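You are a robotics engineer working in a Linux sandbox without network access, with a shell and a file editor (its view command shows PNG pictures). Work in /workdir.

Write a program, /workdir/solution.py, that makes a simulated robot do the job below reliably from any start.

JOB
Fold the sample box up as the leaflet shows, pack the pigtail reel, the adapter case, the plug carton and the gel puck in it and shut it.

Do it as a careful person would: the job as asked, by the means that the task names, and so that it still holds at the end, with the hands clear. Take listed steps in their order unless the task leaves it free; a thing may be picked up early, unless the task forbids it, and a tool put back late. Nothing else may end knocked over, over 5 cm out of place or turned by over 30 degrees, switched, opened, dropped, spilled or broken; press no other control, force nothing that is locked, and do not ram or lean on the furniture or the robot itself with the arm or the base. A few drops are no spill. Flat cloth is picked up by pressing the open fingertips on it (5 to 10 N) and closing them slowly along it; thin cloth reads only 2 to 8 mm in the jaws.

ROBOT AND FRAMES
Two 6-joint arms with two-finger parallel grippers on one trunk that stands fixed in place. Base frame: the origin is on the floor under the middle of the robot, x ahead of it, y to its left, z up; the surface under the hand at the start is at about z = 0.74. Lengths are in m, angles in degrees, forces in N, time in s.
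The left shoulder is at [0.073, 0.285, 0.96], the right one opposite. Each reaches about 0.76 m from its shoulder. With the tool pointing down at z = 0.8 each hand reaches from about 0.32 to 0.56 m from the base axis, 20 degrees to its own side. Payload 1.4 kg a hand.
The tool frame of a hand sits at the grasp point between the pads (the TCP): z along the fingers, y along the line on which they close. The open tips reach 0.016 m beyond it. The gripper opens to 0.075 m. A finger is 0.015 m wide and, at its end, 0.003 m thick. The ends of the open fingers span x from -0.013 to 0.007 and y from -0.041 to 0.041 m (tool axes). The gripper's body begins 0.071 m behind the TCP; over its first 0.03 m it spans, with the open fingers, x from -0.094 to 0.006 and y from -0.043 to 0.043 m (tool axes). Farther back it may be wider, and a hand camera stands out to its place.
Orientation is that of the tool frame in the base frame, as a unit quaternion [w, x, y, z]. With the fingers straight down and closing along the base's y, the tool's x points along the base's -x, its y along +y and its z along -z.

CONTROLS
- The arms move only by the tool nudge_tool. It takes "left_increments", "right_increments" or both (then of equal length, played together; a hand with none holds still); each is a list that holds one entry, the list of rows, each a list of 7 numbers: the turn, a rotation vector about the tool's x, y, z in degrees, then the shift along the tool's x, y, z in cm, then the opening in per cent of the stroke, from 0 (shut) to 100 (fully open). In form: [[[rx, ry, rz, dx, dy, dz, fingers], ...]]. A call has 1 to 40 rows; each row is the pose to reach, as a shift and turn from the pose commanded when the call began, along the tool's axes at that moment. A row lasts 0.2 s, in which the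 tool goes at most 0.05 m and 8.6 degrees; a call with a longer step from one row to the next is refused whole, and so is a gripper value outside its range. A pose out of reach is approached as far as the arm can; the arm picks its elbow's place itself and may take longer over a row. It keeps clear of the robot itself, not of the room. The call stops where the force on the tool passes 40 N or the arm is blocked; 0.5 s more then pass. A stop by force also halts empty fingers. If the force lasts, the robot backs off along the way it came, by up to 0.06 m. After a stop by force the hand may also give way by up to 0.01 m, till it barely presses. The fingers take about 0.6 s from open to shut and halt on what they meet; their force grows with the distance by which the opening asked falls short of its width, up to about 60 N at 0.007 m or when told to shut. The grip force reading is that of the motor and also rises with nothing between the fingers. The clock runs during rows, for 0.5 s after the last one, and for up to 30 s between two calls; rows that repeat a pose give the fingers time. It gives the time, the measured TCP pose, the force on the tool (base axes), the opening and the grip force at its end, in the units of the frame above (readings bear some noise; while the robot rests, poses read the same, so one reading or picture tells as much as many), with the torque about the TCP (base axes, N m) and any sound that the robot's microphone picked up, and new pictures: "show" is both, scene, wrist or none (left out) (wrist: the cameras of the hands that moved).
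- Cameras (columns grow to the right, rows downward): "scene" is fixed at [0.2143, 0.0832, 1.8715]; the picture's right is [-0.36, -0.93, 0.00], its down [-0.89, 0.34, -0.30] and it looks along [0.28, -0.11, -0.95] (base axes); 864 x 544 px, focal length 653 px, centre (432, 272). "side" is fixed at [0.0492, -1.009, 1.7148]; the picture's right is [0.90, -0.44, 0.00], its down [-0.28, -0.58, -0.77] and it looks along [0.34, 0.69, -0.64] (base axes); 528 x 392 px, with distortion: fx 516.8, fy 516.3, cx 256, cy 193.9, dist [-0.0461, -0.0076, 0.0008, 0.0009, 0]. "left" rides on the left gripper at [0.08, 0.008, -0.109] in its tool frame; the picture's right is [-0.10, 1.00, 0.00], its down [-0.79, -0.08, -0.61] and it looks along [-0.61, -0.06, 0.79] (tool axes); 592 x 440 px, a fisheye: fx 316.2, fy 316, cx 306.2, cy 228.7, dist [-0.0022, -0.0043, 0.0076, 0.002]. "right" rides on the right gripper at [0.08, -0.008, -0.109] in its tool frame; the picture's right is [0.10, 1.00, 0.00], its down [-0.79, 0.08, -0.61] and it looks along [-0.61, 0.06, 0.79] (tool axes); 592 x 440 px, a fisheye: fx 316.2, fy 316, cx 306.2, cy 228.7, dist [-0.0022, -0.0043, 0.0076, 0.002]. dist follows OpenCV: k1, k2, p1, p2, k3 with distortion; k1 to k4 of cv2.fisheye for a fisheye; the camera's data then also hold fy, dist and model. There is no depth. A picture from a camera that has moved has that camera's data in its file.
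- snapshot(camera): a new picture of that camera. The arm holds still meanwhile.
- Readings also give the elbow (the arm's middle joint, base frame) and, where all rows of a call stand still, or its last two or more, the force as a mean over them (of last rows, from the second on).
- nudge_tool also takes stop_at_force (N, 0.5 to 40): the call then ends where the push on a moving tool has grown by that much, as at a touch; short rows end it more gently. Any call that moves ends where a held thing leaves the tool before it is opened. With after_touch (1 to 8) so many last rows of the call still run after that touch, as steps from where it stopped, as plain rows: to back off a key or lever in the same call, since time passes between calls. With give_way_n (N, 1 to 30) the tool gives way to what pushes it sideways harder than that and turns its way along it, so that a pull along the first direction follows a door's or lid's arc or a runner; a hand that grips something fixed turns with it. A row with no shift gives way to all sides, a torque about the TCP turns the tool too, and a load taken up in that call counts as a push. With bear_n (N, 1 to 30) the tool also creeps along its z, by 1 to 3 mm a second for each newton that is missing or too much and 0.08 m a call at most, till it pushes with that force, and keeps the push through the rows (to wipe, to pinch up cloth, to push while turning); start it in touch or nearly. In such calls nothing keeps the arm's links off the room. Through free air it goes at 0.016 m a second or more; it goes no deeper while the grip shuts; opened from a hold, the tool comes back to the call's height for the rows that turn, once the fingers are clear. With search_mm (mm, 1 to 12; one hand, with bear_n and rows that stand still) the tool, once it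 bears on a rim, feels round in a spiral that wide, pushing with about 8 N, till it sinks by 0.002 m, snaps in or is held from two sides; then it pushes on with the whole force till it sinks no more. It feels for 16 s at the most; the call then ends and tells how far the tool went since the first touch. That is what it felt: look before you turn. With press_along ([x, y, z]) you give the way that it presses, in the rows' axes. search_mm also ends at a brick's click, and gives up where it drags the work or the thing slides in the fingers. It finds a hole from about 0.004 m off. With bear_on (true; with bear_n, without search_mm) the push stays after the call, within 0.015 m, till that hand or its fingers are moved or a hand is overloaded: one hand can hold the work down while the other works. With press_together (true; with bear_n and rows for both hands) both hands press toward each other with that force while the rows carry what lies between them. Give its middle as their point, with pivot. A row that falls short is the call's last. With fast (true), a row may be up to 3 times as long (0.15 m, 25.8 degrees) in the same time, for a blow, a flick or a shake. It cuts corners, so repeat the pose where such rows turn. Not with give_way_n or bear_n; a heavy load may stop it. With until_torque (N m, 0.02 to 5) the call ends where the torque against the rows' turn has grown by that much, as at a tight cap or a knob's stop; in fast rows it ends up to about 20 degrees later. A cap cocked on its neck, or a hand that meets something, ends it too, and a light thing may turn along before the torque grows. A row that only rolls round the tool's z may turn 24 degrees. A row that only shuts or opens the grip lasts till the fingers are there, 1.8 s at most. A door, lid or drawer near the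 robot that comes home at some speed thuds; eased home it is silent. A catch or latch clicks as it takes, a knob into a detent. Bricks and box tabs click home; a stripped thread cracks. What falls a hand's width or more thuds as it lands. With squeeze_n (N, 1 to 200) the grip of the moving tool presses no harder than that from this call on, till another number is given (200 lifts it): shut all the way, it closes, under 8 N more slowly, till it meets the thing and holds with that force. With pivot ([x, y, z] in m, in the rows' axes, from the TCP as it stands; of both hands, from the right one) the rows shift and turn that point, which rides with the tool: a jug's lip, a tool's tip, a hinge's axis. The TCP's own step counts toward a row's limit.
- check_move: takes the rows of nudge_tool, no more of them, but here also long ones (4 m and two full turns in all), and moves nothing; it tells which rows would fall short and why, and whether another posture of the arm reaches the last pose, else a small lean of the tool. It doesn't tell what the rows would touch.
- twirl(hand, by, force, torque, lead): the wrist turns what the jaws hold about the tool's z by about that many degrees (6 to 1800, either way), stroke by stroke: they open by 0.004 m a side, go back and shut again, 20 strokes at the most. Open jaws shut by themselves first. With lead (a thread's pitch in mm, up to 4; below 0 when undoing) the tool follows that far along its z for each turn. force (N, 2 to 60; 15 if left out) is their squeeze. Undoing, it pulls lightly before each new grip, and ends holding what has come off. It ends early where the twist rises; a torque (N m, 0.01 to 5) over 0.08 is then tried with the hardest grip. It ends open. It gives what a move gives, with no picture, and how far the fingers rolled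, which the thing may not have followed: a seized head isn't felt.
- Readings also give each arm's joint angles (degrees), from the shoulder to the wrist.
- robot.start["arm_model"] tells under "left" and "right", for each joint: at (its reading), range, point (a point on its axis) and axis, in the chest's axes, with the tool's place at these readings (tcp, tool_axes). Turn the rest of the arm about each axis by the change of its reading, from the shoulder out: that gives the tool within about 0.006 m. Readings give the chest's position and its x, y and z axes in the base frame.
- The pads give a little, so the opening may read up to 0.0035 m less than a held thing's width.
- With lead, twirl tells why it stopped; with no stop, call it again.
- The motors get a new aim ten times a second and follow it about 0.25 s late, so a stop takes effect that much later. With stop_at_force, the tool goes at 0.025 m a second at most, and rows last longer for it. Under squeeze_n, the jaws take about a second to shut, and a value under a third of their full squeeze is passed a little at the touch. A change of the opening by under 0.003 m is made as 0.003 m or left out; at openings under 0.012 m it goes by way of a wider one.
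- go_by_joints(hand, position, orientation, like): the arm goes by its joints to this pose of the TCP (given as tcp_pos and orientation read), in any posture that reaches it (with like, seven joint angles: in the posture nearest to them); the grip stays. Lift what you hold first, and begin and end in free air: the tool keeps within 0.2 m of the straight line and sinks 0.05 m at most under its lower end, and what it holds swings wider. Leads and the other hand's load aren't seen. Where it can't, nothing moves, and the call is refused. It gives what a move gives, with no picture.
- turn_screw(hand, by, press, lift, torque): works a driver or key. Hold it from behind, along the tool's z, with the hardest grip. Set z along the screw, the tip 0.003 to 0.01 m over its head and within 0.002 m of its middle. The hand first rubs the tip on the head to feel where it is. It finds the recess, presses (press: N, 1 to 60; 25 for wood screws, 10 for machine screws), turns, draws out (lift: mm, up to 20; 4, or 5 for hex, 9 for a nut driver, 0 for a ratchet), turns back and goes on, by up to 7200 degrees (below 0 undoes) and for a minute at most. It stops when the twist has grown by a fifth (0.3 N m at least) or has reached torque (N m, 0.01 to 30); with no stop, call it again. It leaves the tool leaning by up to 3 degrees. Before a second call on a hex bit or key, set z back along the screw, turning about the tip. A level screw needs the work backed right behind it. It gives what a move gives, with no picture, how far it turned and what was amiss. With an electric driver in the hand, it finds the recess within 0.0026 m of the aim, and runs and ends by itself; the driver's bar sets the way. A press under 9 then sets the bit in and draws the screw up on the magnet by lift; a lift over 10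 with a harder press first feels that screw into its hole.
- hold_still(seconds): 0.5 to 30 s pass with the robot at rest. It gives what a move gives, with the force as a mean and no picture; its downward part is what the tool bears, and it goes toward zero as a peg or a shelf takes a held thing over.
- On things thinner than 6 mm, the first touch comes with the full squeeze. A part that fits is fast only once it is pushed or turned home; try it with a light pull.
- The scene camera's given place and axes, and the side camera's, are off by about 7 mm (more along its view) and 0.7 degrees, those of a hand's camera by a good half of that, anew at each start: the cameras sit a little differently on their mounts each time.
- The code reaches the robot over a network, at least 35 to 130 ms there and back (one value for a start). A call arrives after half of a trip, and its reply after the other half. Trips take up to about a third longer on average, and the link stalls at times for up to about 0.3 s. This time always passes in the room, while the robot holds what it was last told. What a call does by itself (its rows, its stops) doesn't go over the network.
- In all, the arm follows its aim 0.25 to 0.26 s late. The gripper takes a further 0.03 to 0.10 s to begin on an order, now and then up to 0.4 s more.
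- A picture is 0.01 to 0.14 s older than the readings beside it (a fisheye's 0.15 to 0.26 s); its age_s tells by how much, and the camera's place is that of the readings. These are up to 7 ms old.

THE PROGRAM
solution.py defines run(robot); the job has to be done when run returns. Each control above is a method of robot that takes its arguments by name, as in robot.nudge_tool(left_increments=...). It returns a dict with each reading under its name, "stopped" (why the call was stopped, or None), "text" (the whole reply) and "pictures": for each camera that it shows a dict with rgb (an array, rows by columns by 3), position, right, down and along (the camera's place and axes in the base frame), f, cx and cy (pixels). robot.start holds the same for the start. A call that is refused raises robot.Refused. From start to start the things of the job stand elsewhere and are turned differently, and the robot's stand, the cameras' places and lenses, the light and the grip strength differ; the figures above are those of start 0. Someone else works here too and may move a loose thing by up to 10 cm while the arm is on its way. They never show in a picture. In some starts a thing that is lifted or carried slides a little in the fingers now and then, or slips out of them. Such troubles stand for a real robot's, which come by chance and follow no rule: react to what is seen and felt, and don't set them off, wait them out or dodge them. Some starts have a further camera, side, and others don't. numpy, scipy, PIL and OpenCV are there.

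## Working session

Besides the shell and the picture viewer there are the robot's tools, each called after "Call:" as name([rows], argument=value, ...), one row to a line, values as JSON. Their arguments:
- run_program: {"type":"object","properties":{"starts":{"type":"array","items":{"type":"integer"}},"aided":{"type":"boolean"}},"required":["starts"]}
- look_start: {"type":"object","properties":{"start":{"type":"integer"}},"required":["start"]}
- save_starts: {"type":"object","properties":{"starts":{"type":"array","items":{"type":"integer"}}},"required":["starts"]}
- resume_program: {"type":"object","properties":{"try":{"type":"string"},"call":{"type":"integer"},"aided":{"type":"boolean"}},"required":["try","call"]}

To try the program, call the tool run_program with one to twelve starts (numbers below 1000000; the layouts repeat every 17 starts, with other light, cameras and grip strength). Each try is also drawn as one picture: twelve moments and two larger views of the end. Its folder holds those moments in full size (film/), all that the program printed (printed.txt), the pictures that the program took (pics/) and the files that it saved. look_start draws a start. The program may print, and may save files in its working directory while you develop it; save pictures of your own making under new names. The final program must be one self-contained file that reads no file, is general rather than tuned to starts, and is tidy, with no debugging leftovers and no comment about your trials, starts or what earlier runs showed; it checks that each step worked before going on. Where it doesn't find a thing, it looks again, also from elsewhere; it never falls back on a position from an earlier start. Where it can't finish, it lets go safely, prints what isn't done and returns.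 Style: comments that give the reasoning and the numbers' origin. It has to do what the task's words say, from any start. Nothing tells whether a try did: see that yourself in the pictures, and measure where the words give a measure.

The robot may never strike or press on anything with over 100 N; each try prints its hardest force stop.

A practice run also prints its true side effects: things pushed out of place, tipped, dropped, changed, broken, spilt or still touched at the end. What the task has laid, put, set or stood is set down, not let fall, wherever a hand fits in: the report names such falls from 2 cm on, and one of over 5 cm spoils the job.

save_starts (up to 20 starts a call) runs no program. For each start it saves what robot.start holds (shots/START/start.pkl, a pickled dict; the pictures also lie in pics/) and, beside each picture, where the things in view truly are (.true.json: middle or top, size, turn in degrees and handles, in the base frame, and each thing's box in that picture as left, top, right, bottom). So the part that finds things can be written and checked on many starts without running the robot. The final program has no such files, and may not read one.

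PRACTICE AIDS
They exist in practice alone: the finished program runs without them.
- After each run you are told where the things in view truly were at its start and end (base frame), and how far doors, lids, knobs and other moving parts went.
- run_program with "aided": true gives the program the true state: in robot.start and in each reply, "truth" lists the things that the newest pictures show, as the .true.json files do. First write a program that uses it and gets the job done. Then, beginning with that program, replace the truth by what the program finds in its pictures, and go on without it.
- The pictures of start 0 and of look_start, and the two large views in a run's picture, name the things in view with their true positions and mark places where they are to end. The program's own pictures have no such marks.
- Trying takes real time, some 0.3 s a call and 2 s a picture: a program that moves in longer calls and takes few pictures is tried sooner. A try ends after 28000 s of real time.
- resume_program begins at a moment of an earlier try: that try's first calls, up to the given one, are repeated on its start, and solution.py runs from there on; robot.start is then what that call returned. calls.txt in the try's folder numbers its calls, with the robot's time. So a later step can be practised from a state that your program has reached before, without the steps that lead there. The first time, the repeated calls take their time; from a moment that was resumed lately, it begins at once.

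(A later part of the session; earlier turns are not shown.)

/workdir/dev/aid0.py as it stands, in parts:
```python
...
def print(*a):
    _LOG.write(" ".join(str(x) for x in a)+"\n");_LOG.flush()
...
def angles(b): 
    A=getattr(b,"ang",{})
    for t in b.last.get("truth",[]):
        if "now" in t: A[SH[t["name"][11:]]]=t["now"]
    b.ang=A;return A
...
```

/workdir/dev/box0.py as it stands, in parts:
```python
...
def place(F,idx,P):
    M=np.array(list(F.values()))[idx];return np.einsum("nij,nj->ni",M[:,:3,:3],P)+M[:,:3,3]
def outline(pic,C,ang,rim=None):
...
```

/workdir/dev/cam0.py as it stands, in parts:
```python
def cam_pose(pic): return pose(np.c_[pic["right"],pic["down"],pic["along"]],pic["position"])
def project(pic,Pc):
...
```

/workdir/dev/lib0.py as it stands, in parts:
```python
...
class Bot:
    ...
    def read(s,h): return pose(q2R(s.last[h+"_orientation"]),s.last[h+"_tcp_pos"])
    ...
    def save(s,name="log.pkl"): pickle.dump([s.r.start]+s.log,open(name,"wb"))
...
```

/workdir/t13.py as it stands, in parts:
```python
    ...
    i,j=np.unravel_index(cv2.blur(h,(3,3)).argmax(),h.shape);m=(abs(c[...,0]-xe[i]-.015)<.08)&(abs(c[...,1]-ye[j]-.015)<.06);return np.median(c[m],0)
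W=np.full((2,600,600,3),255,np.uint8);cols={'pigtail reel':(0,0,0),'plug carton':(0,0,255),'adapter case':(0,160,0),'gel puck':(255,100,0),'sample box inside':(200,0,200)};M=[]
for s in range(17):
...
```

View /workdir/pics/m.png

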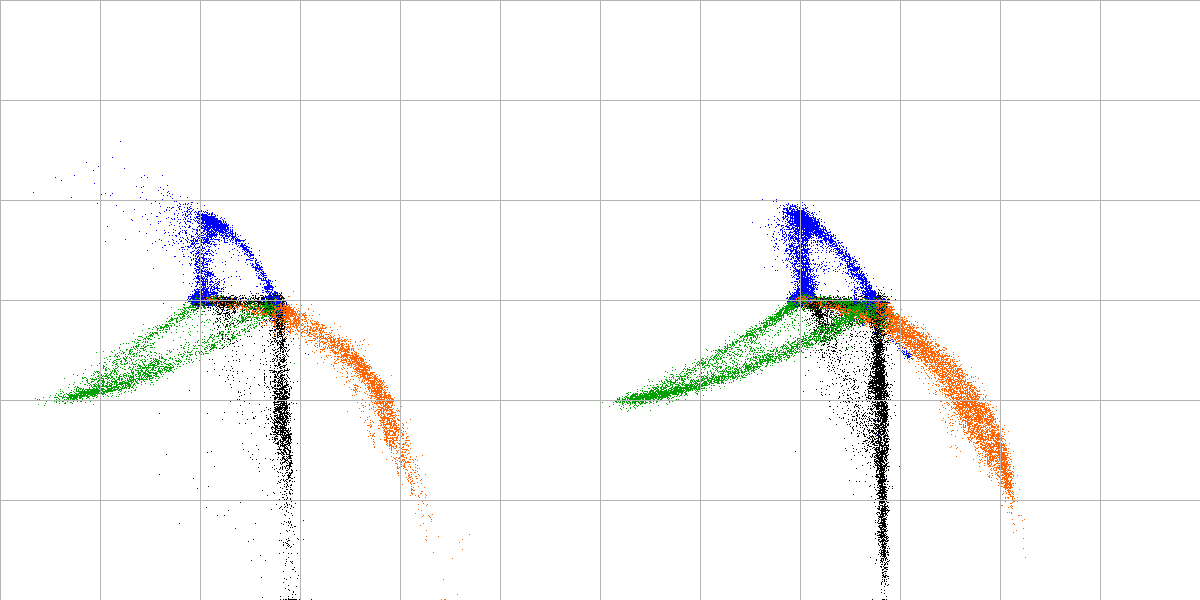

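```bash
mkdir -p /workdir/src; cd /workdir/src; cat > a_geom.py <<'E'
import cv2
import numpy as np
from scipy.spatial.transform import Rotation

# ---------------------------------------------------------------- geometry
# Lengths are in m, angles in degrees, poses are 4 x 4 matrices.

TABLE = 0.74
HANDS = ("left", "right")
OTHER = {"left": "right", "right": "left"}
SIDE = {"left": 1, "right": -1}  # the sign of y at that hand's shoulder
X, Y, UP = np.eye(3)
ZERO = np.zeros(3)


def sin(a):
    return np.sin(np.radians(a))


def cos(a):
    return np.cos(np.radians(a))


def unit(v):
    return np.asarray(v, float) / np.linalg.norm(v)


def wrap(a, period=360):
    return (a + period / 2) % period - period / 2


def turn(vector):
    """Rotation matrix of a rotation vector."""
    return cv2.Rodrigues(np.radians(np.asarray(vector, float)))[0]


def turn_of(R):
    return np.degrees(Rotation.from_matrix(R[:3, :3]).as_rotvec())


def pose(R=np.eye(3), p=ZERO):
    T = np.eye(4)
    T[:3, :3], T[:3, 3] = R, p
    return T


def shift(p):
    return pose(p=p)


def inv(T):
    return pose(T[:3, :3].T, -T[:3, :3].T @ T[:3, 3])


def apply(T, points):
    return np.asarray(points) @ T[:3, :3].T + T[:3, 3]


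def about(point, vector):
    """The motion that turns by a rotation vector about a point."""
    R = turn(vector)
    return pose(R, point - R @ point)


def on_table(x, y, yaw):
    return pose(turn(yaw * UP), [x, y, TABLE])


def yaw_of(T):
    return np.degrees(np.arctan2(T[1, 0], T[0, 0]))


def between(A, B, t):
    return pose(A[:3, :3] @ turn(t * turn_of(inv(A) @ B)), (1 - t) * A[:3, 3] + t * B[:3, 3])


# ---------------------------------------------------------------- the arms
# Link lengths and joint ranges are those of robot.start["arm_model"], in closed form.

LOW = np.array([-148, -88, 2, -88, 2, -118.0])
HIGH = np.array([173, 118, 175, 88, 178, 118.0])
UPPER, FORE, KINK, NECK = 0.264, 0.2523, 13.76, 0.074
WRIST = np.array([-0.044, 0, -0.1664])  # where the last two axes meet, in the tool frame
TIP = np.array([0.001, 0, 0.016])  # the middle of the fingers' ends
STROKE = 0.075


def shoulder(hand):
    return np.array([0.06, 0.3 * SIDE[hand], 0.96])


def links(hand, q):
    """Shoulder, elbow, forearm's end, wrist, the axes of the neck between them, tool pose."""
    s = -SIDE[hand]
    A = turn(s * q[0] * UP)
    S = shoulder(hand) + 0.02 * A[:, 0]
    E = S + UPPER * A @ turn(q[1] * Y)[:, 2]
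    F = E + FORE * A @ turn((q[1] + q[2] - KINK) * Y)[:, 2]
    N = A @ turn((q[1] + q[2] + q[3]) * Y)
    W = F + NECK * N[:, 2]
    R = N @ turn(s * (q[4] - 90) * X) @ turn(s * q[5] * UP)
    return S, E, F, W, N, pose(R, W - R @ WRIST)


def tool_at(hand, q):
    return links(hand, q)[-1]


def joints(hand, T):
    """Joint angles for a tool pose, and how far the tightest is from its limit (< 0: out of reach)."""
    s = -SIDE[hand]
    W = apply(T, WRIST) - shoulder(hand)
    az = np.arctan2(W[1], W[0])
    M = turn(-np.degrees(az) * UP) @ T[:3, :3]
    pitch = np.arctan2(M[0, 2], M[2, 2]) % (2 * np.pi)
    r = np.hypot(W[0], W[1]) - 0.02 - NECK * np.sin(pitch)
    z = W[2] - NECK * np.cos(pitch)
    d = np.hypot(r, z)
    bend = np.arccos(np.clip((d * d - UPPER**2 - FORE**2) / (2 * UPPER * FORE), -1, 1))
    q2 = np.arctan2(r, z) - np.arctan2(FORE * np.sin(bend), UPPER + FORE * np.cos(bend))
    q3 = bend + np.radians(KINK)
    q5 = np.pi / 2 + s * np.arcsin(np.clip(-M[1, 2], -1, 1))
    q = np.degrees([s * az, q2, q3, pitch - q2 - q3, q5, s * np.arctan2(M[1, 0], M[1, 1])])
    return q, min((q - LOW).min(), (HIGH - q).min(), (UPPER + FORE - d) * 1000)


def torques(hand, q, point, force):
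    """Joint torques that make a point of the tool push with this force."""
    s = -SIDE[hand]
    S, E, F, W, N, T = links(hand, q)
    axes = np.array([s * UP, N[:, 1], N[:, 1], N[:, 1], s * N[:, 0], s * T[:3, 2]])
    return np.cross(axes, apply(T, point) - [shoulder(hand), S, E, F, W, W]) @ force


def finger(side, gap):
    """The end of one finger's pad, in the tool frame."""
    return TIP + side * gap / 2 * Y


def tool(z, camera, place, point=TIP):
    """The tool pose with the fingers along z, the camera towards `camera` and `point` at `place`."""
    z = unit(z)
    x = unit(camera - z * (z @ camera))
    R = np.c_[x, np.cross(z, x), z]
    return pose(R, place - R @ point)
E
cat > b_vision.py <<'E'


# ---------------------------------------------------------------- cameras

def camera_pose(pic):
    return pose(np.c_[pic["right"], pic["down"], pic["along"]], pic["position"])


def project(pic, P):
    """Pixels of points given in the camera's frame."""
    x, y, z = P[..., 0], P[..., 1], P[..., 2]
    if pic.get("model") == "fisheye":
        r = np.hypot(x, y) + 1e-12
        t = np.arctan2(r, z)
        scale = t * np.polyval([*pic["dist"][::-1], 1], t * t) / r
        a, b = x * scale, y * scale
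    else:
        a, b = x / np.maximum(z, 1e-6), y / np.maximum(z, 1e-6)
        if "dist" in pic:
            k1, k2, p1, p2, k3 = pic["dist"]
            r2 = a * a + b * b
            scale = np.polyval([k3, k2, k1, 1], r2)
            a, b = (a * scale + 2 * p1 * a * b + p2 * (r2 + 2 * a * a),
                    b * scale + p1 * (r2 + 2 * b * b) + 2 * p2 * a * b)
    return np.stack([pic["f"] * a + pic["cx"], pic.get("fy", pic["f"]) * b + pic["cy"]], -1)


def sample(image, pixels):
    """Image values between pixels; the first pixel's middle is at (0.5, 0.5)."""
    q = np.clip(pixels - 0.5, -9, 9999).astype(np.float32)
    return cv2.remap(image, q[..., 0], q[..., 1], cv2.INTER_LINEAR)


def colours(pic):
    """Log red/green, log blue/green and log brightness, each less the mat's.

    Measuring against the teal mat takes out every camera's own cast and exposure."""
    if "colours" not in pic:
        log = np.log(pic["rgb"].astype(np.float32) + 12)
        c = np.dstack([log[..., 0] - log[..., 1], log[..., 2] - log[..., 1], log.mean(2)])
        mat = np.array([-0.36, 0.01, 4.95], np.float32)
        for reach in (0.16, 0.07):
            near = (abs(c[..., 0] - mat[0]) < reach) & (abs(c[..., 1] - mat[1]) < 0.7 * reach)
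            if near.sum() > 500:
                mat = np.median(c[near], 0)
        pic["colours"] = c - mat
    return pic["colours"]


def nudged(T, x):
    """A pose changed by three turns (degrees) and three shifts (mm) along its own axes."""
    return T @ pose(turn(x[:3]), x[3:6] / 1000)


def solve(residual, x, spread, scales, weight=1.0):
    """One robust Gauss-Newton step, with a prior of the given spread about zero."""
    r = residual(x)
    J = np.array([(residual(x + 0.01 * e) - r) / 0.01 for e in np.eye(len(x))]).T
    prior, step = 1 / np.asarray(spread, float) ** 2, np.zeros(len(x))
    for scale in scales:
        w = weight / (1 + ((r + J @ step) / scale) ** 2) / max(1.0, scale) ** 2
        step = -np.linalg.solve(J.T @ (J * w[:, None]) + np.diag(prior), J.T @ (w * r) + prior * x)
    return x + step


def steepest(profile, s):
    """Where each row of values rises most, between the positions s."""
    g = np.maximum(np.diff(profile, axis=1), 0) ** 2
    return (g * (s[..., 1:] + s[..., :-1]) / 2).sum(1) / (g.sum(1) + 1e-9)


def fit_mount(pic, M, gap):
    """The hand camera's true pose in the tool frame, from its given pose M and the fingers' outline.

    The mounts are some 4 mm off, more than the card is thick. The outline (mm) runs up a finger's
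    back, over its 2.75 mm end and down the flared side of its pad."""
    points, along = [], []
    for s in (-1, 1):
        corners = np.array([[6, 6.3, -4.7], [6, 2.75, 15.3], [6, 0, 15.3], [-5, 0, 15.3], [-22, 0, -4.7]])
        corners = (corners / 1000 + gap / 2 * Y) * [1, s, 1]
        stops = np.linspace(0.05, 0.85, 9), np.linspace(0.4, 0.6, 5), (0.3, 0.5, 0.7), np.linspace(0.15, 0.9, 7)
        for a, b, ts in zip(corners, corners[1:], stops):
            points += [a + (b - a) * t for t in ts]
            along += [s * unit(b - a)] * len(ts)
    points, half = np.array(points), len(points) // 2
    uv = project(pic, apply(inv(M), points))
    t = project(pic, apply(inv(M), points + 0.001 * np.array(along))) - uv
    normal = np.c_[-t[:, 1], t[:, 0]] / np.linalg.norm(t, axis=1)[:, None]
    grey = cv2.GaussianBlur(pic["rgb"].astype(np.float32).sum(2), (0, 0), 0.7)
    log = np.log(grey + 30)
    shifts = np.mgrid[-24:25, -24:25].reshape(2, -1).T[:, None]
    score = np.clip(sample(log, uv + shifts + 2 * normal) - sample(log, uv + shifts - 2 * normal), -0.5, 0.5)
    uv[:half] += shifts[score[:, :half].sum(1).argmax()]
    uv[half:] += shifts[score[:, half:].sum(1).argmax()]
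    s = np.arange(-3.5, 3.51, 0.5)
    profile = sample(grey, uv[:, None] + normal[:, None] * s[:, None])
    seen, clear = uv + normal * steepest(profile, s)[:, None], profile[:, -1] > 1.3 * profile[:, 0]

    def residual(x):
        return ((project(pic, apply(inv(nudged(M, x)), points)) - seen) * normal).sum(1)

    x = np.zeros(6)
    for scale in (20, 3, 1, 0.5, 0.4):
        x = solve(residual, x, [0.3] * 3 + [3] * 3, [scale], 4.0 * clear)
    return nudged(M, x), np.mean(clear & (abs(residual(x)) < 0.7))


# ---------------------------------------------------------------- the box
# Box frame: on the table under the base's middle, x along the long side, y towards the lid.
# The panels' outlines (mm) were measured in pictures of the flat blank.

CARD = 0.003


def make_panels():
    """name: (parent, a point on its crease, the crease's axis, outline in the flat blank)."""
    def mirrored(outline):
        return [(-x, y) for x, y in outline][::-1]

    def whole(half):
        return half + mirrored(half)

    P = {"base": ("", (0, 0), (0, 0), whole([(91.5, -76.5), (91.5, 76.5)]))}
    P["front"] = ("base", (0, -76.5), (-1, 0), whole([(93, -121.7), (93, -76.5)]))
    P["top"] = ("front", (0, -121.7), (-1, 0), whole([(88.6, -128.4), (88.6, -121.7)]))
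    P["inner"] = ("top", (0, -128.4), (-1, 0), whole(
        [(33, -171.2), (34.5, -174.1), (66.1, -174.1), (67.6, -171.2), (85.8, -171.2), (88.6, -128.4)]))
    P["back"] = ("base", (0, 76.5), (1, 0), whole([(91.4, 76.5), (91.4, 121.3)]))
    P["lid"] = ("back", (0, 121.3), (1, 0), whole([(87, 121.3), (87, 264.5)]))
    P["flap"] = ("lid", (0, 264.5), (1, 0), whole([(82.5, 264.5), (70.2, 301.3)]))
    for s, flip in ((1, list), (-1, mirrored)):
        P["side", s] = ("base", (91.5 * s, 0), (0, -s), flip(
            [(91.5, -73.2), (136.5, -73.2), (136.5, 73.2), (91.5, 73.2)]))
        P["ear", s, -1] = (("side", s), (0, -73.2), (-1, 0), flip(
            [(94.9, -131.7), (124.6, -131.7), (134.6, -111.9), (134.6, -73.2), (94.9, -73.2)]))
        P["ear", s, 1] = (("side", s), (0, 73.2), (1, 0), flip(
            [(94.9, 73.2), (134.6, 73.2), (134.6, 105.5), (124.5, 125.7), (94.9, 125.7)]))
        P["wing", s] = ("lid", (87 * s, 0), (0, -s), flip(
            [(87, 127.2), (100, 132.8), (112, 146.4), (123.9, 168.4), (123.9, 243.5), (87, 258.2)]))
    slot = [(32.2, -72.1), (32.2, -67.5), (68.7, -67.5), (68.7, -72.1)]
    return ({name: (parent, np.array([*pivot, 1.5]) / 1000, np.array([*axis, 0.0]), np.array(outline) / 1000)
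             for name, (parent, pivot, axis, outline) in P.items()},
            [np.array(slot) / 1000, np.array(mirrored(slot)) / 1000])


PANELS, SLOTS = make_panels()


def frames(angles):
    """Where each panel has gone from its place in the flat blank, at these crease angles."""
    F = {"": np.eye(4)}
    for name, (parent, pivot, axis, _) in PANELS.items():
        F[name] = F[parent] @ about(pivot, axis * angles.get(name, 0.0))
    del F[""]
    return F


def inside(outline, p):
    a, b = outline[None], np.roll(outline, -1, 0)[None]
    x, y = p[:, None, 0], p[:, None, 1]
    crosses = (a[..., 1] > y) != (b[..., 1] > y)
    crosses &= x < a[..., 0] + (y - a[..., 1]) * (b[..., 0] - a[..., 0]) / (b[..., 1] - a[..., 1] + 1e-15)
    return crosses.sum(1) % 2 == 1


def rim_points(step=0.005):
    """Points round every panel and slot: the panel's number, the point and the way out of the card."""
    rows = []
    for k, outline in [(k, p[3]) for k, p in enumerate(PANELS.values())] + [(0, slot) for slot in SLOTS]:
        for a, b in zip(outline, np.roll(outline, -1, 0)):
            n, t = round(np.linalg.norm(b - a) / step), unit(b - a)
            rows += [(k, *(a + (b - a) * (i + 0.5) / n), CARD / 2, t[1], -t[0], 0) for i in range(n)]
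    rows = np.array(rows)
    return rows[:, 0].astype(int), rows[:, 1:4], rows[:, 4:]


RIM = rim_points()


def placed(F, panel, P):
    M = np.array(list(F.values()))[panel]
    return np.einsum("nij,nj->ni", M[:, :3, :3], P) + M[:, :3, 3]


def first_hit(F, eye, rays):
    """The multiple of each ray at which it first meets the card (inf: never)."""
    nearest = np.full(len(rays), np.inf)
    for name, T in F.items():
        o, d = apply(inv(T), eye), rays @ T[:3, :3]
        for face in (0, CARD):
            t = (face - o[2]) / np.where(abs(d[:, 2]) < 1e-9, 1e-9, d[:, 2])
            p = o[:2] + t[:, None] * d[:, :2]
            hit = (t > 0) & (t < nearest) & inside(PANELS[name][3], p)
            if name == "base":
                hit &= ~inside(SLOTS[0], p) & ~inside(SLOTS[1], p)
            nearest[hit] = t[hit]
    return nearest


def silhouette(pic, C, angles):
    """The rim points that a camera at C (box frame) sees against the mat, their pixels and normals."""
    panel, P, out = RIM
    F, eye, Ci = frames(angles), C[:3, 3], inv(C)
    R = np.array(list(F.values()))[panel, :3, :3]
    out, up = np.einsum("nij,nj->ni", R, out), R[:, :, 2]
    along, view = np.cross(up, out), placed(F, panel, P) - eye
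    distance = np.linalg.norm(view, axis=1)
    # Of a cut edge that faces the camera the far corner makes the outline, else the near one.
    corner = np.sign((up * view).sum(1)) * np.where((out * view).sum(1) < 0, 1, -1)
    P = P + np.outer(corner * CARD / 2, UP)
    points = placed(F, panel, P)
    beside = np.cross(view, along)
    beside *= (np.sign((beside * out).sum(1)) / (np.linalg.norm(beside, axis=1) + 1e-9))[:, None]
    uv = project(pic, apply(Ci, points))
    t = project(pic, apply(Ci, points + 0.001 * along)) - uv
    normal = np.c_[t[:, 1], -t[:, 0]] / (np.linalg.norm(t, axis=1)[:, None] + 1e-9)
    normal *= np.sign(((project(pic, apply(Ci, points + 0.001 * beside)) - uv) * normal).sum(1))[:, None]
    size = np.array(pic["rgb"].shape[1::-1])
    k = np.flatnonzero((uv > 4).all(1) & (uv < size - 4).all(1) & (apply(Ci, points)[:, 2] > 0.01))
    past = points[k] + beside[k] * np.maximum(0.0022, 2.5 * distance[k] / pic["f"])[:, None]
    k = k[np.isinf(first_hit(F, eye, past - eye))]
    return panel[k], P[k], uv[k], normal[k]


def card_edges(pic, uv, normal, reach):
    """How far along each normal brown card gives way to teal mat, and where it does so at all."""
    rgb = pic["rgb"].astype(np.float32)
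    s = np.arange(-reach - 4, reach + 4.01, 0.5)
    line = sample(rgb, uv[:, None] + normal[:, None] * s[:, None])
    warm = line[..., 0] - line[..., 2]
    tone, i = warm / (line.sum(2) + 30), np.arange(8, len(s) - 8)
    card = np.max([tone[:, i - k] for k in (4, 6, 8)], 0) > 0.09
    mat = np.min([tone[:, i + k] for k in (3, 5, 7)], 0) < -0.05
    drop = tone[:, i - 3] - tone[:, i + 3] + tone[:, i - 1] - tone[:, i + 1]
    score = np.where(card & mat, drop * (1 - 0.5 * (s[i] / reach) ** 2), 0)
    window = i[score.argmax(1)][:, None] + np.arange(-6, 7)
    return steepest(-np.take_along_axis(warm, window, 1), s[window]), score.max(1) > 0.12


def track_box(pic, C, angles, free=(), reaches=(30, 20, 12, 6, 3, 3), spread=(3.0, 10.0, 20.0)):
    """Fits the camera's pose in the box frame, and the creases named in `free`, to the card's outline.

    Gives both, with the number of outline points that fit to 1.5 px."""
    def state(x):
        return nudged(C, x), {**angles, **{n: angles.get(n, 0.0) + a for n, a in zip(free, x[6:])}}

    x = np.zeros(6 + len(free))
    for reach in reaches:
        panel, P, uv, normal = silhouette(pic, *state(x))
        if len(uv) < 10:
            return C, angles, 0
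        offset, found = card_edges(pic, uv, normal, reach)
        if found.sum() < 10:
            return C, angles, 0
        panel, P, seen, normal = panel[found], P[found], (uv + normal * offset[:, None])[found], normal[found]

        def residual(x):
            camera, now = state(x)
            return ((project(pic, apply(inv(camera), placed(frames(now), panel, P))) - seen) * normal).sum(1)

        x = solve(residual, x, np.repeat(spread, (3, 3, len(free))), np.geomspace(reach / 2, max(0.6, reach / 8), 5))
    return *state(x), int((abs(residual(x)) < 1.5).sum())


# ---------------------------------------------------------------- finding things on the table

CELL = 0.002
GRID = np.stack(np.meshgrid(np.arange(0.05, 0.9, CELL), np.arange(-0.66, 0.66, CELL), indexing="ij"), -1)


def from_above(pic, camera, height):
    """The picture's colours laid out on the level plane at this height over the table."""
    P = apply(inv(camera), np.dstack([GRID, np.full(GRID.shape[:2], TABLE + height)]))
    uv = project(pic, P)
    uv[P[..., 2] < 0.3 * np.linalg.norm(P, axis=2)] = -9
    return sample(colours(pic), uv)


def find_blank(pic):
    """The flat blank's pose from a picture that shows most of it, or None."""
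    camera = camera_pose(pic)
    a, b, _ = np.moveaxis(from_above(pic, camera, CARD)[::2, ::2], -1, 0)
    card, mat = (a > 0.42) & (a < 0.75) & (b < -0.14) & (b > -0.5), (np.hypot(a, b) < 0.12) & (a != 0)
    evidence = np.pad(card.astype(np.float32) - mat, 80)
    best = (0, None)
    for yaw in range(-180, 180, 4):
        stamp = np.zeros((161, 161), np.float32)
        for *_, outline in PANELS.values():
            cv2.fillPoly(stamp, [np.int32((outline @ turn(yaw * UP)[:2, :2].T)[:, ::-1] / (2 * CELL) + 80.5)], 1)
        _, score, _, (j, i) = cv2.minMaxLoc(cv2.matchTemplate(evidence, stamp, cv2.TM_CCORR) / stamp.sum())
        if score > best[0]:
            best = (score, on_table(*GRID[2 * i, 2 * j], yaw))
    if best[0] < 0.5:
        return None
    C, _, fitted = track_box(pic, inv(best[1]) @ camera, {}, reaches=(12, 6, 3, 3), spread=(1.5, 25.0, 1))
    if fitted < 60:
        return None
    B = camera @ inv(C)
    # The table is level and its height known, which settles the distance along the line of sight.
    eye = camera[:3, 3]
    return on_table(*(eye + (B[:3, 3] - eye) * (eye[2] - TABLE) / (eye[2] - B[2, 3]))[:2], yaw_of(B))


class Item:
    """A thing to pack: its size (no width: round), a test for its colour, the area that colour covers."""

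    def __init__(self, name, length, width, height, colour, area):
        self.name, self.length, self.width, self.height = name, length, width or length, height
        self.round, self.colour, self.area = not width, colour, area
        ring = ([(cos(a), sin(a)) for a in range(0, 360, 10)] if self.round else [(1, 1), (-1, 1), (-1, -1), (1, -1)])
        self.corners = np.array([(x * length / 2, y * self.width / 2, z) for x, y in ring for z in (0, height)])
        self.pose = None


def make_items():
    """Sizes were measured in pictures; the colour tests take log red/green and log blue/green less the mat's."""
    return [Item("pigtail reel", 0.054, 0, 0.020, lambda a, b: (a > 0.2) & (a < 0.48) & (b < -0.42), 4e-4),
            Item("adapter case", 0.068, 0.046, 0.020, lambda a, b: (a < -0.12) & (b < -0.2), 15e-4),
            Item("plug carton", 0.080, 0.036, 0.019, lambda a, b: (a < 0.22) & (b > 0.25), 13e-4),
            Item("gel puck", 0.042, 0, 0.018, lambda a, b: (a > 0.76) & (b < -0.3), 8e-4)]


def item_outline(pic, item, P):
    """Points on the outline of an item at P in the camera's frame, their pixels and outward normals."""
    hull = cv2.convexHull(project(pic, apply(P, item.corners)).astype(np.float32), returnPoints=False)[:, 0]
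    points, along = [], []
    for a, b in zip(item.corners[hull], item.corners[np.roll(hull, -1)]):
        n = max(1, round(np.linalg.norm(b - a) / 0.005))
        points += [a + (b - a) * (i + 0.5) / n for i in range(n)]
        along += [unit(b - a)] * n
    points = np.array(points)
    uv = project(pic, apply(P, points))
    t = project(pic, apply(P, points + 0.001 * np.array(along))) - uv
    normal = np.c_[t[:, 1], -t[:, 0]] / (np.linalg.norm(t, axis=1)[:, None] + 1e-9)
    return points, uv, normal * np.sign(((uv - uv.mean(0)) * normal).sum(1))[:, None]


def fit_item(pic, camera, item, T, spread):
    """Refines an item's pose from its outline against the mat; gives it with the share of outline that fits."""
    a, b, _ = np.moveaxis(cv2.GaussianBlur(colours(pic), (0, 0), 0.7), -1, 0)
    off_mat, Ci, x = np.minimum(np.hypot(a, b), 0.32), inv(camera), np.zeros(6)
    pixels_per_mm = pic["f"] / np.linalg.norm(T[:3, 3] - camera[:3, 3]) / 1000
    for reach in np.maximum(np.array([14, 9, 5, 3, 2]) * pixels_per_mm, 2.5):
        points, uv, normal = item_outline(pic, item, Ci @ nudged(T, x))
        s = np.arange(-reach - 3, reach + 3.01, 0.5)
        line, i = sample(off_mat, uv[:, None] + normal[:, None] * s[:, None]), np.arange(6, len(s) - 6)
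        edge = (line[:, i - 4] > 0.2) & (line[:, i + 6] < 0.11) & (line[:, i + 6] > 0)
        score = np.where(edge, (line[:, i - 2] - line[:, i + 2]) * (1 - 0.5 * (s[i] / reach) ** 2), 0)
        window, found = i[score.argmax(1)][:, None] + np.arange(-4, 5), score.max(1) > 0.04
        seen = uv + normal * steepest(-np.take_along_axis(line, window, 1), s[window])[:, None]

        def residual(x):
            return ((project(pic, apply(Ci @ nudged(T, x), points)) - seen) * normal).sum(1)

        x = solve(residual, x, spread, np.geomspace(reach / 2, max(0.8, reach / 6), 3), found)
    return nudged(T, x), np.mean(found & (abs(residual(x)) < max(1.2, pixels_per_mm)))


def find_item(pic, camera, item, exact_height):
    """Looks for an item lying on the mat anywhere in the picture; its pose or None."""
    a, b, _ = np.moveaxis(from_above(pic, camera, item.height), -1, 0)
    patches = cv2.morphologyEx(np.uint8(item.colour(a, b)), cv2.MORPH_CLOSE, np.ones((7, 7), np.uint8))
    count, labels, stats, _ = cv2.connectedComponentsWithStats(patches)
    best = (0.45, None)
    spread = [0.3, 0.3, 25, 20, 20, 1] if exact_height else [3, 3, 25, 20, 20, 8]
    for k in range(1, count):
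        if not 0.3 < stats[k, cv2.CC_STAT_AREA] * CELL**2 / item.area < 6:
            continue
        cells = GRID[labels == k]
        long = np.linalg.eigh(np.cov(cells.T))[1][:, 1]
        for extra in (0,) if item.round else (0, 60, -60):
            guess = on_table(*cells.mean(0), np.degrees(np.arctan2(long[1], long[0])) + extra)
            T, share = fit_item(pic, camera, item, guess, spread)
            if share > best[0]:
                best = (share, T)
    return best[1]
E
cd ..; cat > L.py <<'E'
import glob,sys,pickle,json,time
for f in ('a_geom','b_vision'): exec(open(f'/workdir/src/{f}.py').read())
from PIL import Image
np.set_printoptions(precision=4, suppress=True, linewidth=200)
def rdir(n=None): return sorted(glob.glob('/workdir/runs/*'))[-1] if n is None else glob.glob(f'/workdir/runs/{n:03d}_*')[0]
def load(n=None): return pickle.load(open(rdir(n)+'/log.pkl','rb'))
def show(ims,cols=3,scale=1,out='/workdir/pics/m.png'):
    ims=[cv2.resize(i,None,fx=scale,fy=scale,interpolation=cv2.INTER_AREA) for i in ims]
    h=max(i.shape[0] for i in ims);w=max(i.shape[1] for i in ims);W=np.zeros((h*((len(ims)+cols-1)//cols),w*cols,3),np.uint8)
    for j,i in enumerate(ims): W[j//cols*h:j//cols*h+i.shape[0],j%cols*w:j%cols*w+i.shape[1]]=i
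    Image.fromarray(W).save(out)
def truth(s):
    T={}
    for f in glob.glob(f'/workdir/shots/{s}/pics/*.true.json'):
        for t in json.load(open(f))['things']: T[t['name']]=t
    return T
def start(s): return pickle.load(open(f'/workdir/shots/{s}/start.pkl','rb'))
E
cat > t14.py <<'E'
exec(open('L.py').read())
for s in range(17):
    st=start(s);T=truth(s);o=[]
    for c in ('scene','side'):
        if c not in st['pictures']: continue
        p=st['pictures'][c];t0=time.time();B=find_blank(p);t=T['sample box']
        o=[f"{s} {c} box "+("-" if B is None else f"{np.round((B[:2,3]-t['centre'][:2])*1000)} {wrap(yaw_of(B)-t['yaw']):.0f}")]
        for it in make_items():
            P=find_item(p,camera_pose(p),it,True);t=T[it.name]
            o.append("-" if P is None else f"{np.round((P[:2,3]-t['centre'][:2])*1000)}"+("" if it.round else f" {wrap(yaw_of(P)-t['yaw'],180):.0f}"))
        print(*o,f"{time.time()-t0:.1f}s",sep=' | ')
    for h in HANDS:
        p=st['pictures'][h];q=st[h+'_orientation'];M=inv(pose(Rotation.from_quat(np.roll(q,-1)).as_matrix(),st[h+'_tcp_pos']))@camera_pose(p)
        M2,sh=fit_mount(p,M,st[h+'_finger_gap'])
        if sh<.9: print('   mount',h,sh)
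E
python3 t14.py
```

```text
0 scene box [ 8. -6.] -1 | [ 8. -6.] | - | [10. -5.] 0 | - | 0.3s
0 side box [-7. -5.] -0 | - | [-4. -0.] 1 | [ 3. -9.] 3 | - | 0.3s
1 scene box [13.  6.] -1 | [15.  5.] | [9. 5.] -1 | - | - | 0.3s
1 side box [-0.  7.] 0 | [-3. 11.] | - | [-2.  7.] 1 | [-1. -1.] | 0.3s
2 scene box [-14.  -2.] -1 | [-7. -5.] | [-19.  -3.] -2 | [-9. -2.] -1 | - | 0.3s
2 side box [ 13. -10.] -0 | [11. -5.] | [ 13. -12.] -10 | [12. -8.] 0 | - | 0.3s
3 scene box [-8.  7.] 0 | [-8.  8.] | [-7.  4.] 1 | [-8.  8.] 0 | [-9.  9.] | 0.3s
3 side box [-8. 21.] -0 | [-9. 20.] | - | - | - | 0.3s
   mount left 0.8541666666666666
4 scene box [-1. 20.] 1 | - | - | [-1. 19.] 0 | - | 0.3s
4 side box [-12.   0.] 1 | [-13.  -0.] | [-13.  -2.] 1 | [-14.   1.] 0 | - | 0.3s
5 scene box [6. 5.] 0 | [7. 6.] | [7. 2.] 1 | [6. 7.] 0 | - | 0.3s
5 side box [-2. -0.] -0 | [-1. -1.] | [-3. -5.] -3 | [-0. -1.] -1 | [-1. -5.] | 0.3s
6 scene box [-9.  1.] -1 | [-10.  -1.] | [-12.   2.] -0 | [-5.  3.] -1 | - | 0.3s
6 side box [-6. 10.] -0 | [-2.  9.] | [-8.  6.] 1 | [-6. 13.] -1 | - | 0.3s
7 scene box [ 4. -2.] -0 | [ 5. -2.] | [ 3. -5.] -0 | [ 4. -2.] -0 | - | 0.3s
7 side box [-15. -10.] -1 | [-11.  -7.] | [-12. -16.] 1 | [-12.  -9.] -1 | [-19.  -6.] | 0.3s
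8 scene box [ 2. 12.] -0 | - | [ 3. 13.] -1 | [ 2. 11.] 0 | - | 0.3s
8 side box [ -3. -29.] 0 | [ -4. -16.] | [  2. -35.] 1 | [ -6. -23.] -0 | - | 0.3s
9 scene box [ 8. -6.] 0 | - | [15. -9.] 2 | [ 7. -5.] 0 | [ 14. -13.] | 0.3s
9 side box [ -0. -10.] -1 | [ 2. -9.] | - | [ 2. -8.] -1 | - | 0.3s
10 scene box [ 8. -2.] 0 | [ 5. -1.] | [12. -4.] -1 | [ 5. -3.] 1 | [10. -3.] | 0.3s
10 side box [ 1. 12.] -0 | [ 1. 13.] | [ 3. 12.] 1 | [ 1. 15.] -0 | - | 0.3s
11 scene box [ 3. -1.] -0 | [ 3. -3.] | [ 2. -5.] -1 | [ 4. -1.] -1 | - | 0.3s
11 side box [-3.  2.] -0 | [-3.  5.] | - | [-2.  2.] -1 | - | 0.3s
12 scene box [-1. 10.] -0 | [-1.  9.] | [-1.  8.] -1 | [-2. 10.] 0 | - | 0.3s
12 side box [-3. -1.] -0 | [-3.  1.] | [-3. -5.] 0 | [-3. -0.] 1 | - | 0.3s
13 scene box [-2.  0.] -0 | [-3. -2.] | - | [-1. -1.] -0 | - | 0.3s
13 side box [ 4. -2.] 0 | [ 2. -2.] | [4. 0.] 3 | [ 3. -2.] 2 | - | 0.3s
14 scene box [-2. -7.] -0 | [-4. -6.] | - | - | - | 0.3s
14 side box [-0. -5.] 0 | [-1. -3.] | [-1. -6.] 6 | [-1. -5.] -0 | - | 0.3s
   mount left 0.875
15 scene box [ -8. -12.] -0 | [ -8. -12.] | - | [ -6. -12.] -0 | - | 0.3s
15 side box [-2. -1.] 0 | [-2. -5.] | [-4.  3.] -3 | [-2. -3.] -0 | - | 0.3s
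16 scene box [-12.  -9.] -0 | [-11. -11.] | [-11.  -7.] -0 | [-9. -7.] -1 | - | 0.3s
16 side box [ 2. -7.] 0 | [ 1. -1.] | [ 3. -8.] 0 | [ 1. -4.] -0 | - | 0.3s
```

```bash
cd /workdir; cat > t15.py <<'E'
exec(open('L.py').read())
for s in (1,2,5,6,7,8,11,12,13,15,16):
    st=start(s);T=truth(s);p=st['pictures']['scene'];o=[]
    for it in make_items():
        t=T[it.name];a,b,_=np.moveaxis(from_above(p,camera_pose(p),it.height),-1,0);near=np.linalg.norm(GRID-t['centre'][:2],axis=2)<.06
        m=np.uint8(it.colour(a,b)&near);m=cv2.morphologyEx(m,cv2.MORPH_CLOSE,np.ones((7,7),np.uint8))
        sh=fit_item(p,camera_pose(p),it,on_table(*(GRID[m>0].mean(0) if m.any() else t['centre'][:2]),t['yaw']),[.3,.3,25,20,20,1])[1]
        o.append(f"{m.sum()*CELL**2/it.area:.2f} {sh:.2f}")
    print(s,*o,sep=' | ')
it=make_items()[3];t=truth(8)[it.name];p=start(8)['pictures']['scene'];l,tp,r,b=t['box'];c=colours(p);print(np.round(c[(tp+b)//2+6,l-8:r+16,:2].T,2))
E
python3 t15.py
```

```text
1 | 2.50 0.98 | 1.17 1.00 | 0.29 0.22 | 0.68 0.43
2 | 3.26 1.00 | 1.15 1.00 | 0.71 0.37 | 1.13 0.05
5 | 4.60 1.00 | 1.29 0.69 | 1.41 1.00 | 1.18 0.23
6 | 3.47 0.93 | 1.30 0.96 | 1.28 0.87 | 0.89 0.39
7 | 3.46 0.95 | 1.33 0.93 | 1.35 1.00 | 1.41 0.23
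8 | 0.39 0.34 | 1.33 0.96 | 0.95 0.87 | 0.94 0.36
11 | 1.70 0.66 | 1.43 1.00 | 1.04 1.00 | 0.89 0.45
12 | 3.43 0.98 | 1.30 0.78 | 1.24 1.00 | 1.14 0.34
13 | 4.10 1.00 | 0.00 0.02 | 1.11 0.87 | 1.15 0.32
15 | 3.27 1.00 | 0.01 0.00 | 1.01 1.00 | 0.55 0.41
16 | 4.02 1.00 | 1.35 0.96 | 1.42 1.00 | 1.22 0.39
[[ 0.38  0.38  0.39  0.39  0.39  0.39  0.39  0.39  0.39  0.39  0.39  0.38  0.38  0.39  0.39  0.4   0.39  0.38  0.38  0.37  0.39  0.39  0.39  0.39  0.38  0.39  0.38  0.38  0.37  0.39  0.39  0.39
   0.39  0.39  0.39  0.39  0.38  0.38  0.38  0.39  0.39  0.39  0.38  0.37  0.37  0.38  0.39]
 [-0.02 -0.02 -0.02 -0.02 -0.02 -0.03 -0.03 -0.03 -0.02 -0.02 -0.02 -0.02 -0.03 -0.03 -0.03 -0.02 -0.02 -0.02 -0.02 -0.02 -0.02 -0.02 -0.02 -0.02 -0.03 -0.02 -0.02 -0.03 -0.04 -0.02 -0.02 -0.02
  -0.02 -0.02 -0.03 -0.02 -0.03 -0.03 -0.02 -0.02 -0.01 -0.01  0.04  0.13  0.21  0.1   0.02]]
```

```bash
cd /workdir; python3 - <<'E'
s=open('src/b_vision.py').read()
s=s.replace('''        window, found = i[score.argmax(1)][:, None] + np.arange(-4, 5), score.max(1) > 0.04
        seen = uv + normal * steepest(-np.take_along_axis(line, window, 1), s[window])[:, None]
''','''        # Blur spreads a strong colour outwards, so the edge itself is taken from the plain picture.
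        near, found = s[i[score.argmax(1)]][:, None] + np.arange(-3.5, 2.01, 0.5), score.max(1) > 0.04
        rgb = sample(pic["rgb"].astype(np.float32), uv[:, None] + normal[:, None] * near[..., None])
        change = np.linalg.norm(np.diff(rgb, axis=1, prepend=rgb[:, :1]), axis=2).cumsum(1)
        seen = uv + normal * steepest(change, near)[:, None]
''').replace("(b < -0.42), 4e-4","(b < -0.42), 10e-4").replace("if not 0.3 < stats[k, cv2.CC_STAT_AREA] * CELL**2 / item.area < 6","if not 0.2 < stats[k, cv2.CC_STAT_AREA] * CELL**2 / item.area < 3.5").replace("(b < -0.3), 8e-4","(b < -0.3), 9e-4")
open('src/b_vision.py','w').write(s)
E
python3 t15.py | head -11;  python3 t14.py | grep scene
```

```text
1 | 1.00 0.55 | 1.17 0.94 | 0.29 0.11 | 0.60 1.00
2 | 1.30 0.77 | 1.15 0.57 | 0.71 0.11 | 1.01 1.00
5 | 1.84 0.84 | 1.29 1.00 | 1.41 0.74 | 1.05 1.00
6 | 1.39 0.82 | 1.30 0.56 | 1.28 0.31 | 0.79 0.93
7 | 1.38 1.00 | 1.33 0.52 | 1.35 0.67 | 1.25 0.93
8 | 0.16 0.23 | 1.33 0.70 | 0.95 0.54 | 0.84 0.95
11 | 0.68 0.41 | 1.43 0.69 | 1.04 0.48 | 0.80 0.95
12 | 1.37 0.95 | 1.30 0.52 | 1.24 0.63 | 1.02 0.95
13 | 1.64 0.86 | 0.00 0.02 | 1.11 0.52 | 1.03 0.86
15 | 1.31 0.80 | 0.01 0.00 | 1.01 0.43 | 0.49 0.55
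16 | 1.61 0.80 | 1.35 0.67 | 1.42 0.39 | 1.08 0.77
0 scene box [ 8. -6.] -1 | [10. -6.] | - | [11. -4.] 1 | [ 9. -7.] | 0.3s
1 scene box [13.  6.] -1 | [15.  6.] | [10.  5.] -1 | - | [7. 5.] | 0.3s
2 scene box [-14.  -2.] -1 | [-8. -3.] | [-19.  -3.] -5 | - | [-19.   0.] | 0.3s
3 scene box [-8.  7.] 0 | [-8.  7.] | [-8.  3.] -1 | [-9. 10.] -0 | [-7.  5.] | 0.3s
4 scene box [-1. 20.] 1 | - | - | - | [ 1. 18.] | 0.3s
5 scene box [6. 5.] 0 | [6. 8.] | [6. 3.] -0 | [6. 7.] 1 | [6. 2.] | 0.3s
6 scene box [-9.  1.] -1 | [-7. -1.] | [-11.   2.] -6 | - | [-11.   2.] | 0.3s
7 scene box [ 4. -2.] -0 | [ 4. -1.] | [ 3. -4.] -4 | [ 1. -0.] -0 | [ 3. -3.] | 0.3s
8 scene box [ 2. 12.] -0 | - | [ 5. 13.] 3 | [ 4. 12.] 3 | [ 4. 12.] | 0.3s
9 scene box [ 8. -6.] 0 | - | [11. -8.] -0 | [ 9. -1.] 0 | [11. -9.] | 0.3s
10 scene box [ 8. -2.] 0 | [ 7. -1.] | [12. -4.] 2 | [ 6. -3.] 3 | [12. -4.] | 0.3s
11 scene box [ 3. -1.] -0 | - | [ 2. -4.] 3 | - | [ 3. -2.] | 0.4s
12 scene box [-1. 10.] -0 | [-2. 10.] | [-0.  9.] 2 | [-5. 10.] 1 | [-1. 10.] | 0.4s
13 scene box [-2.  0.] -0 | [-1. -1.] | - | [ 1. -1.] -1 | [-1.  0.] | 0.3s
14 scene box [-2. -7.] -0 | [-2. -6.] | - | - | [-2. -8.] | 0.3s
15 scene box [ -8. -12.] -0 | [ -5. -13.] | - | - | [-10. -13.] | 0.3s
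16 scene box [-12.  -9.] -0 | [-9. -9.] | [-10.  -6.] -0 | - | [-12. -10.] | 0.4s
```

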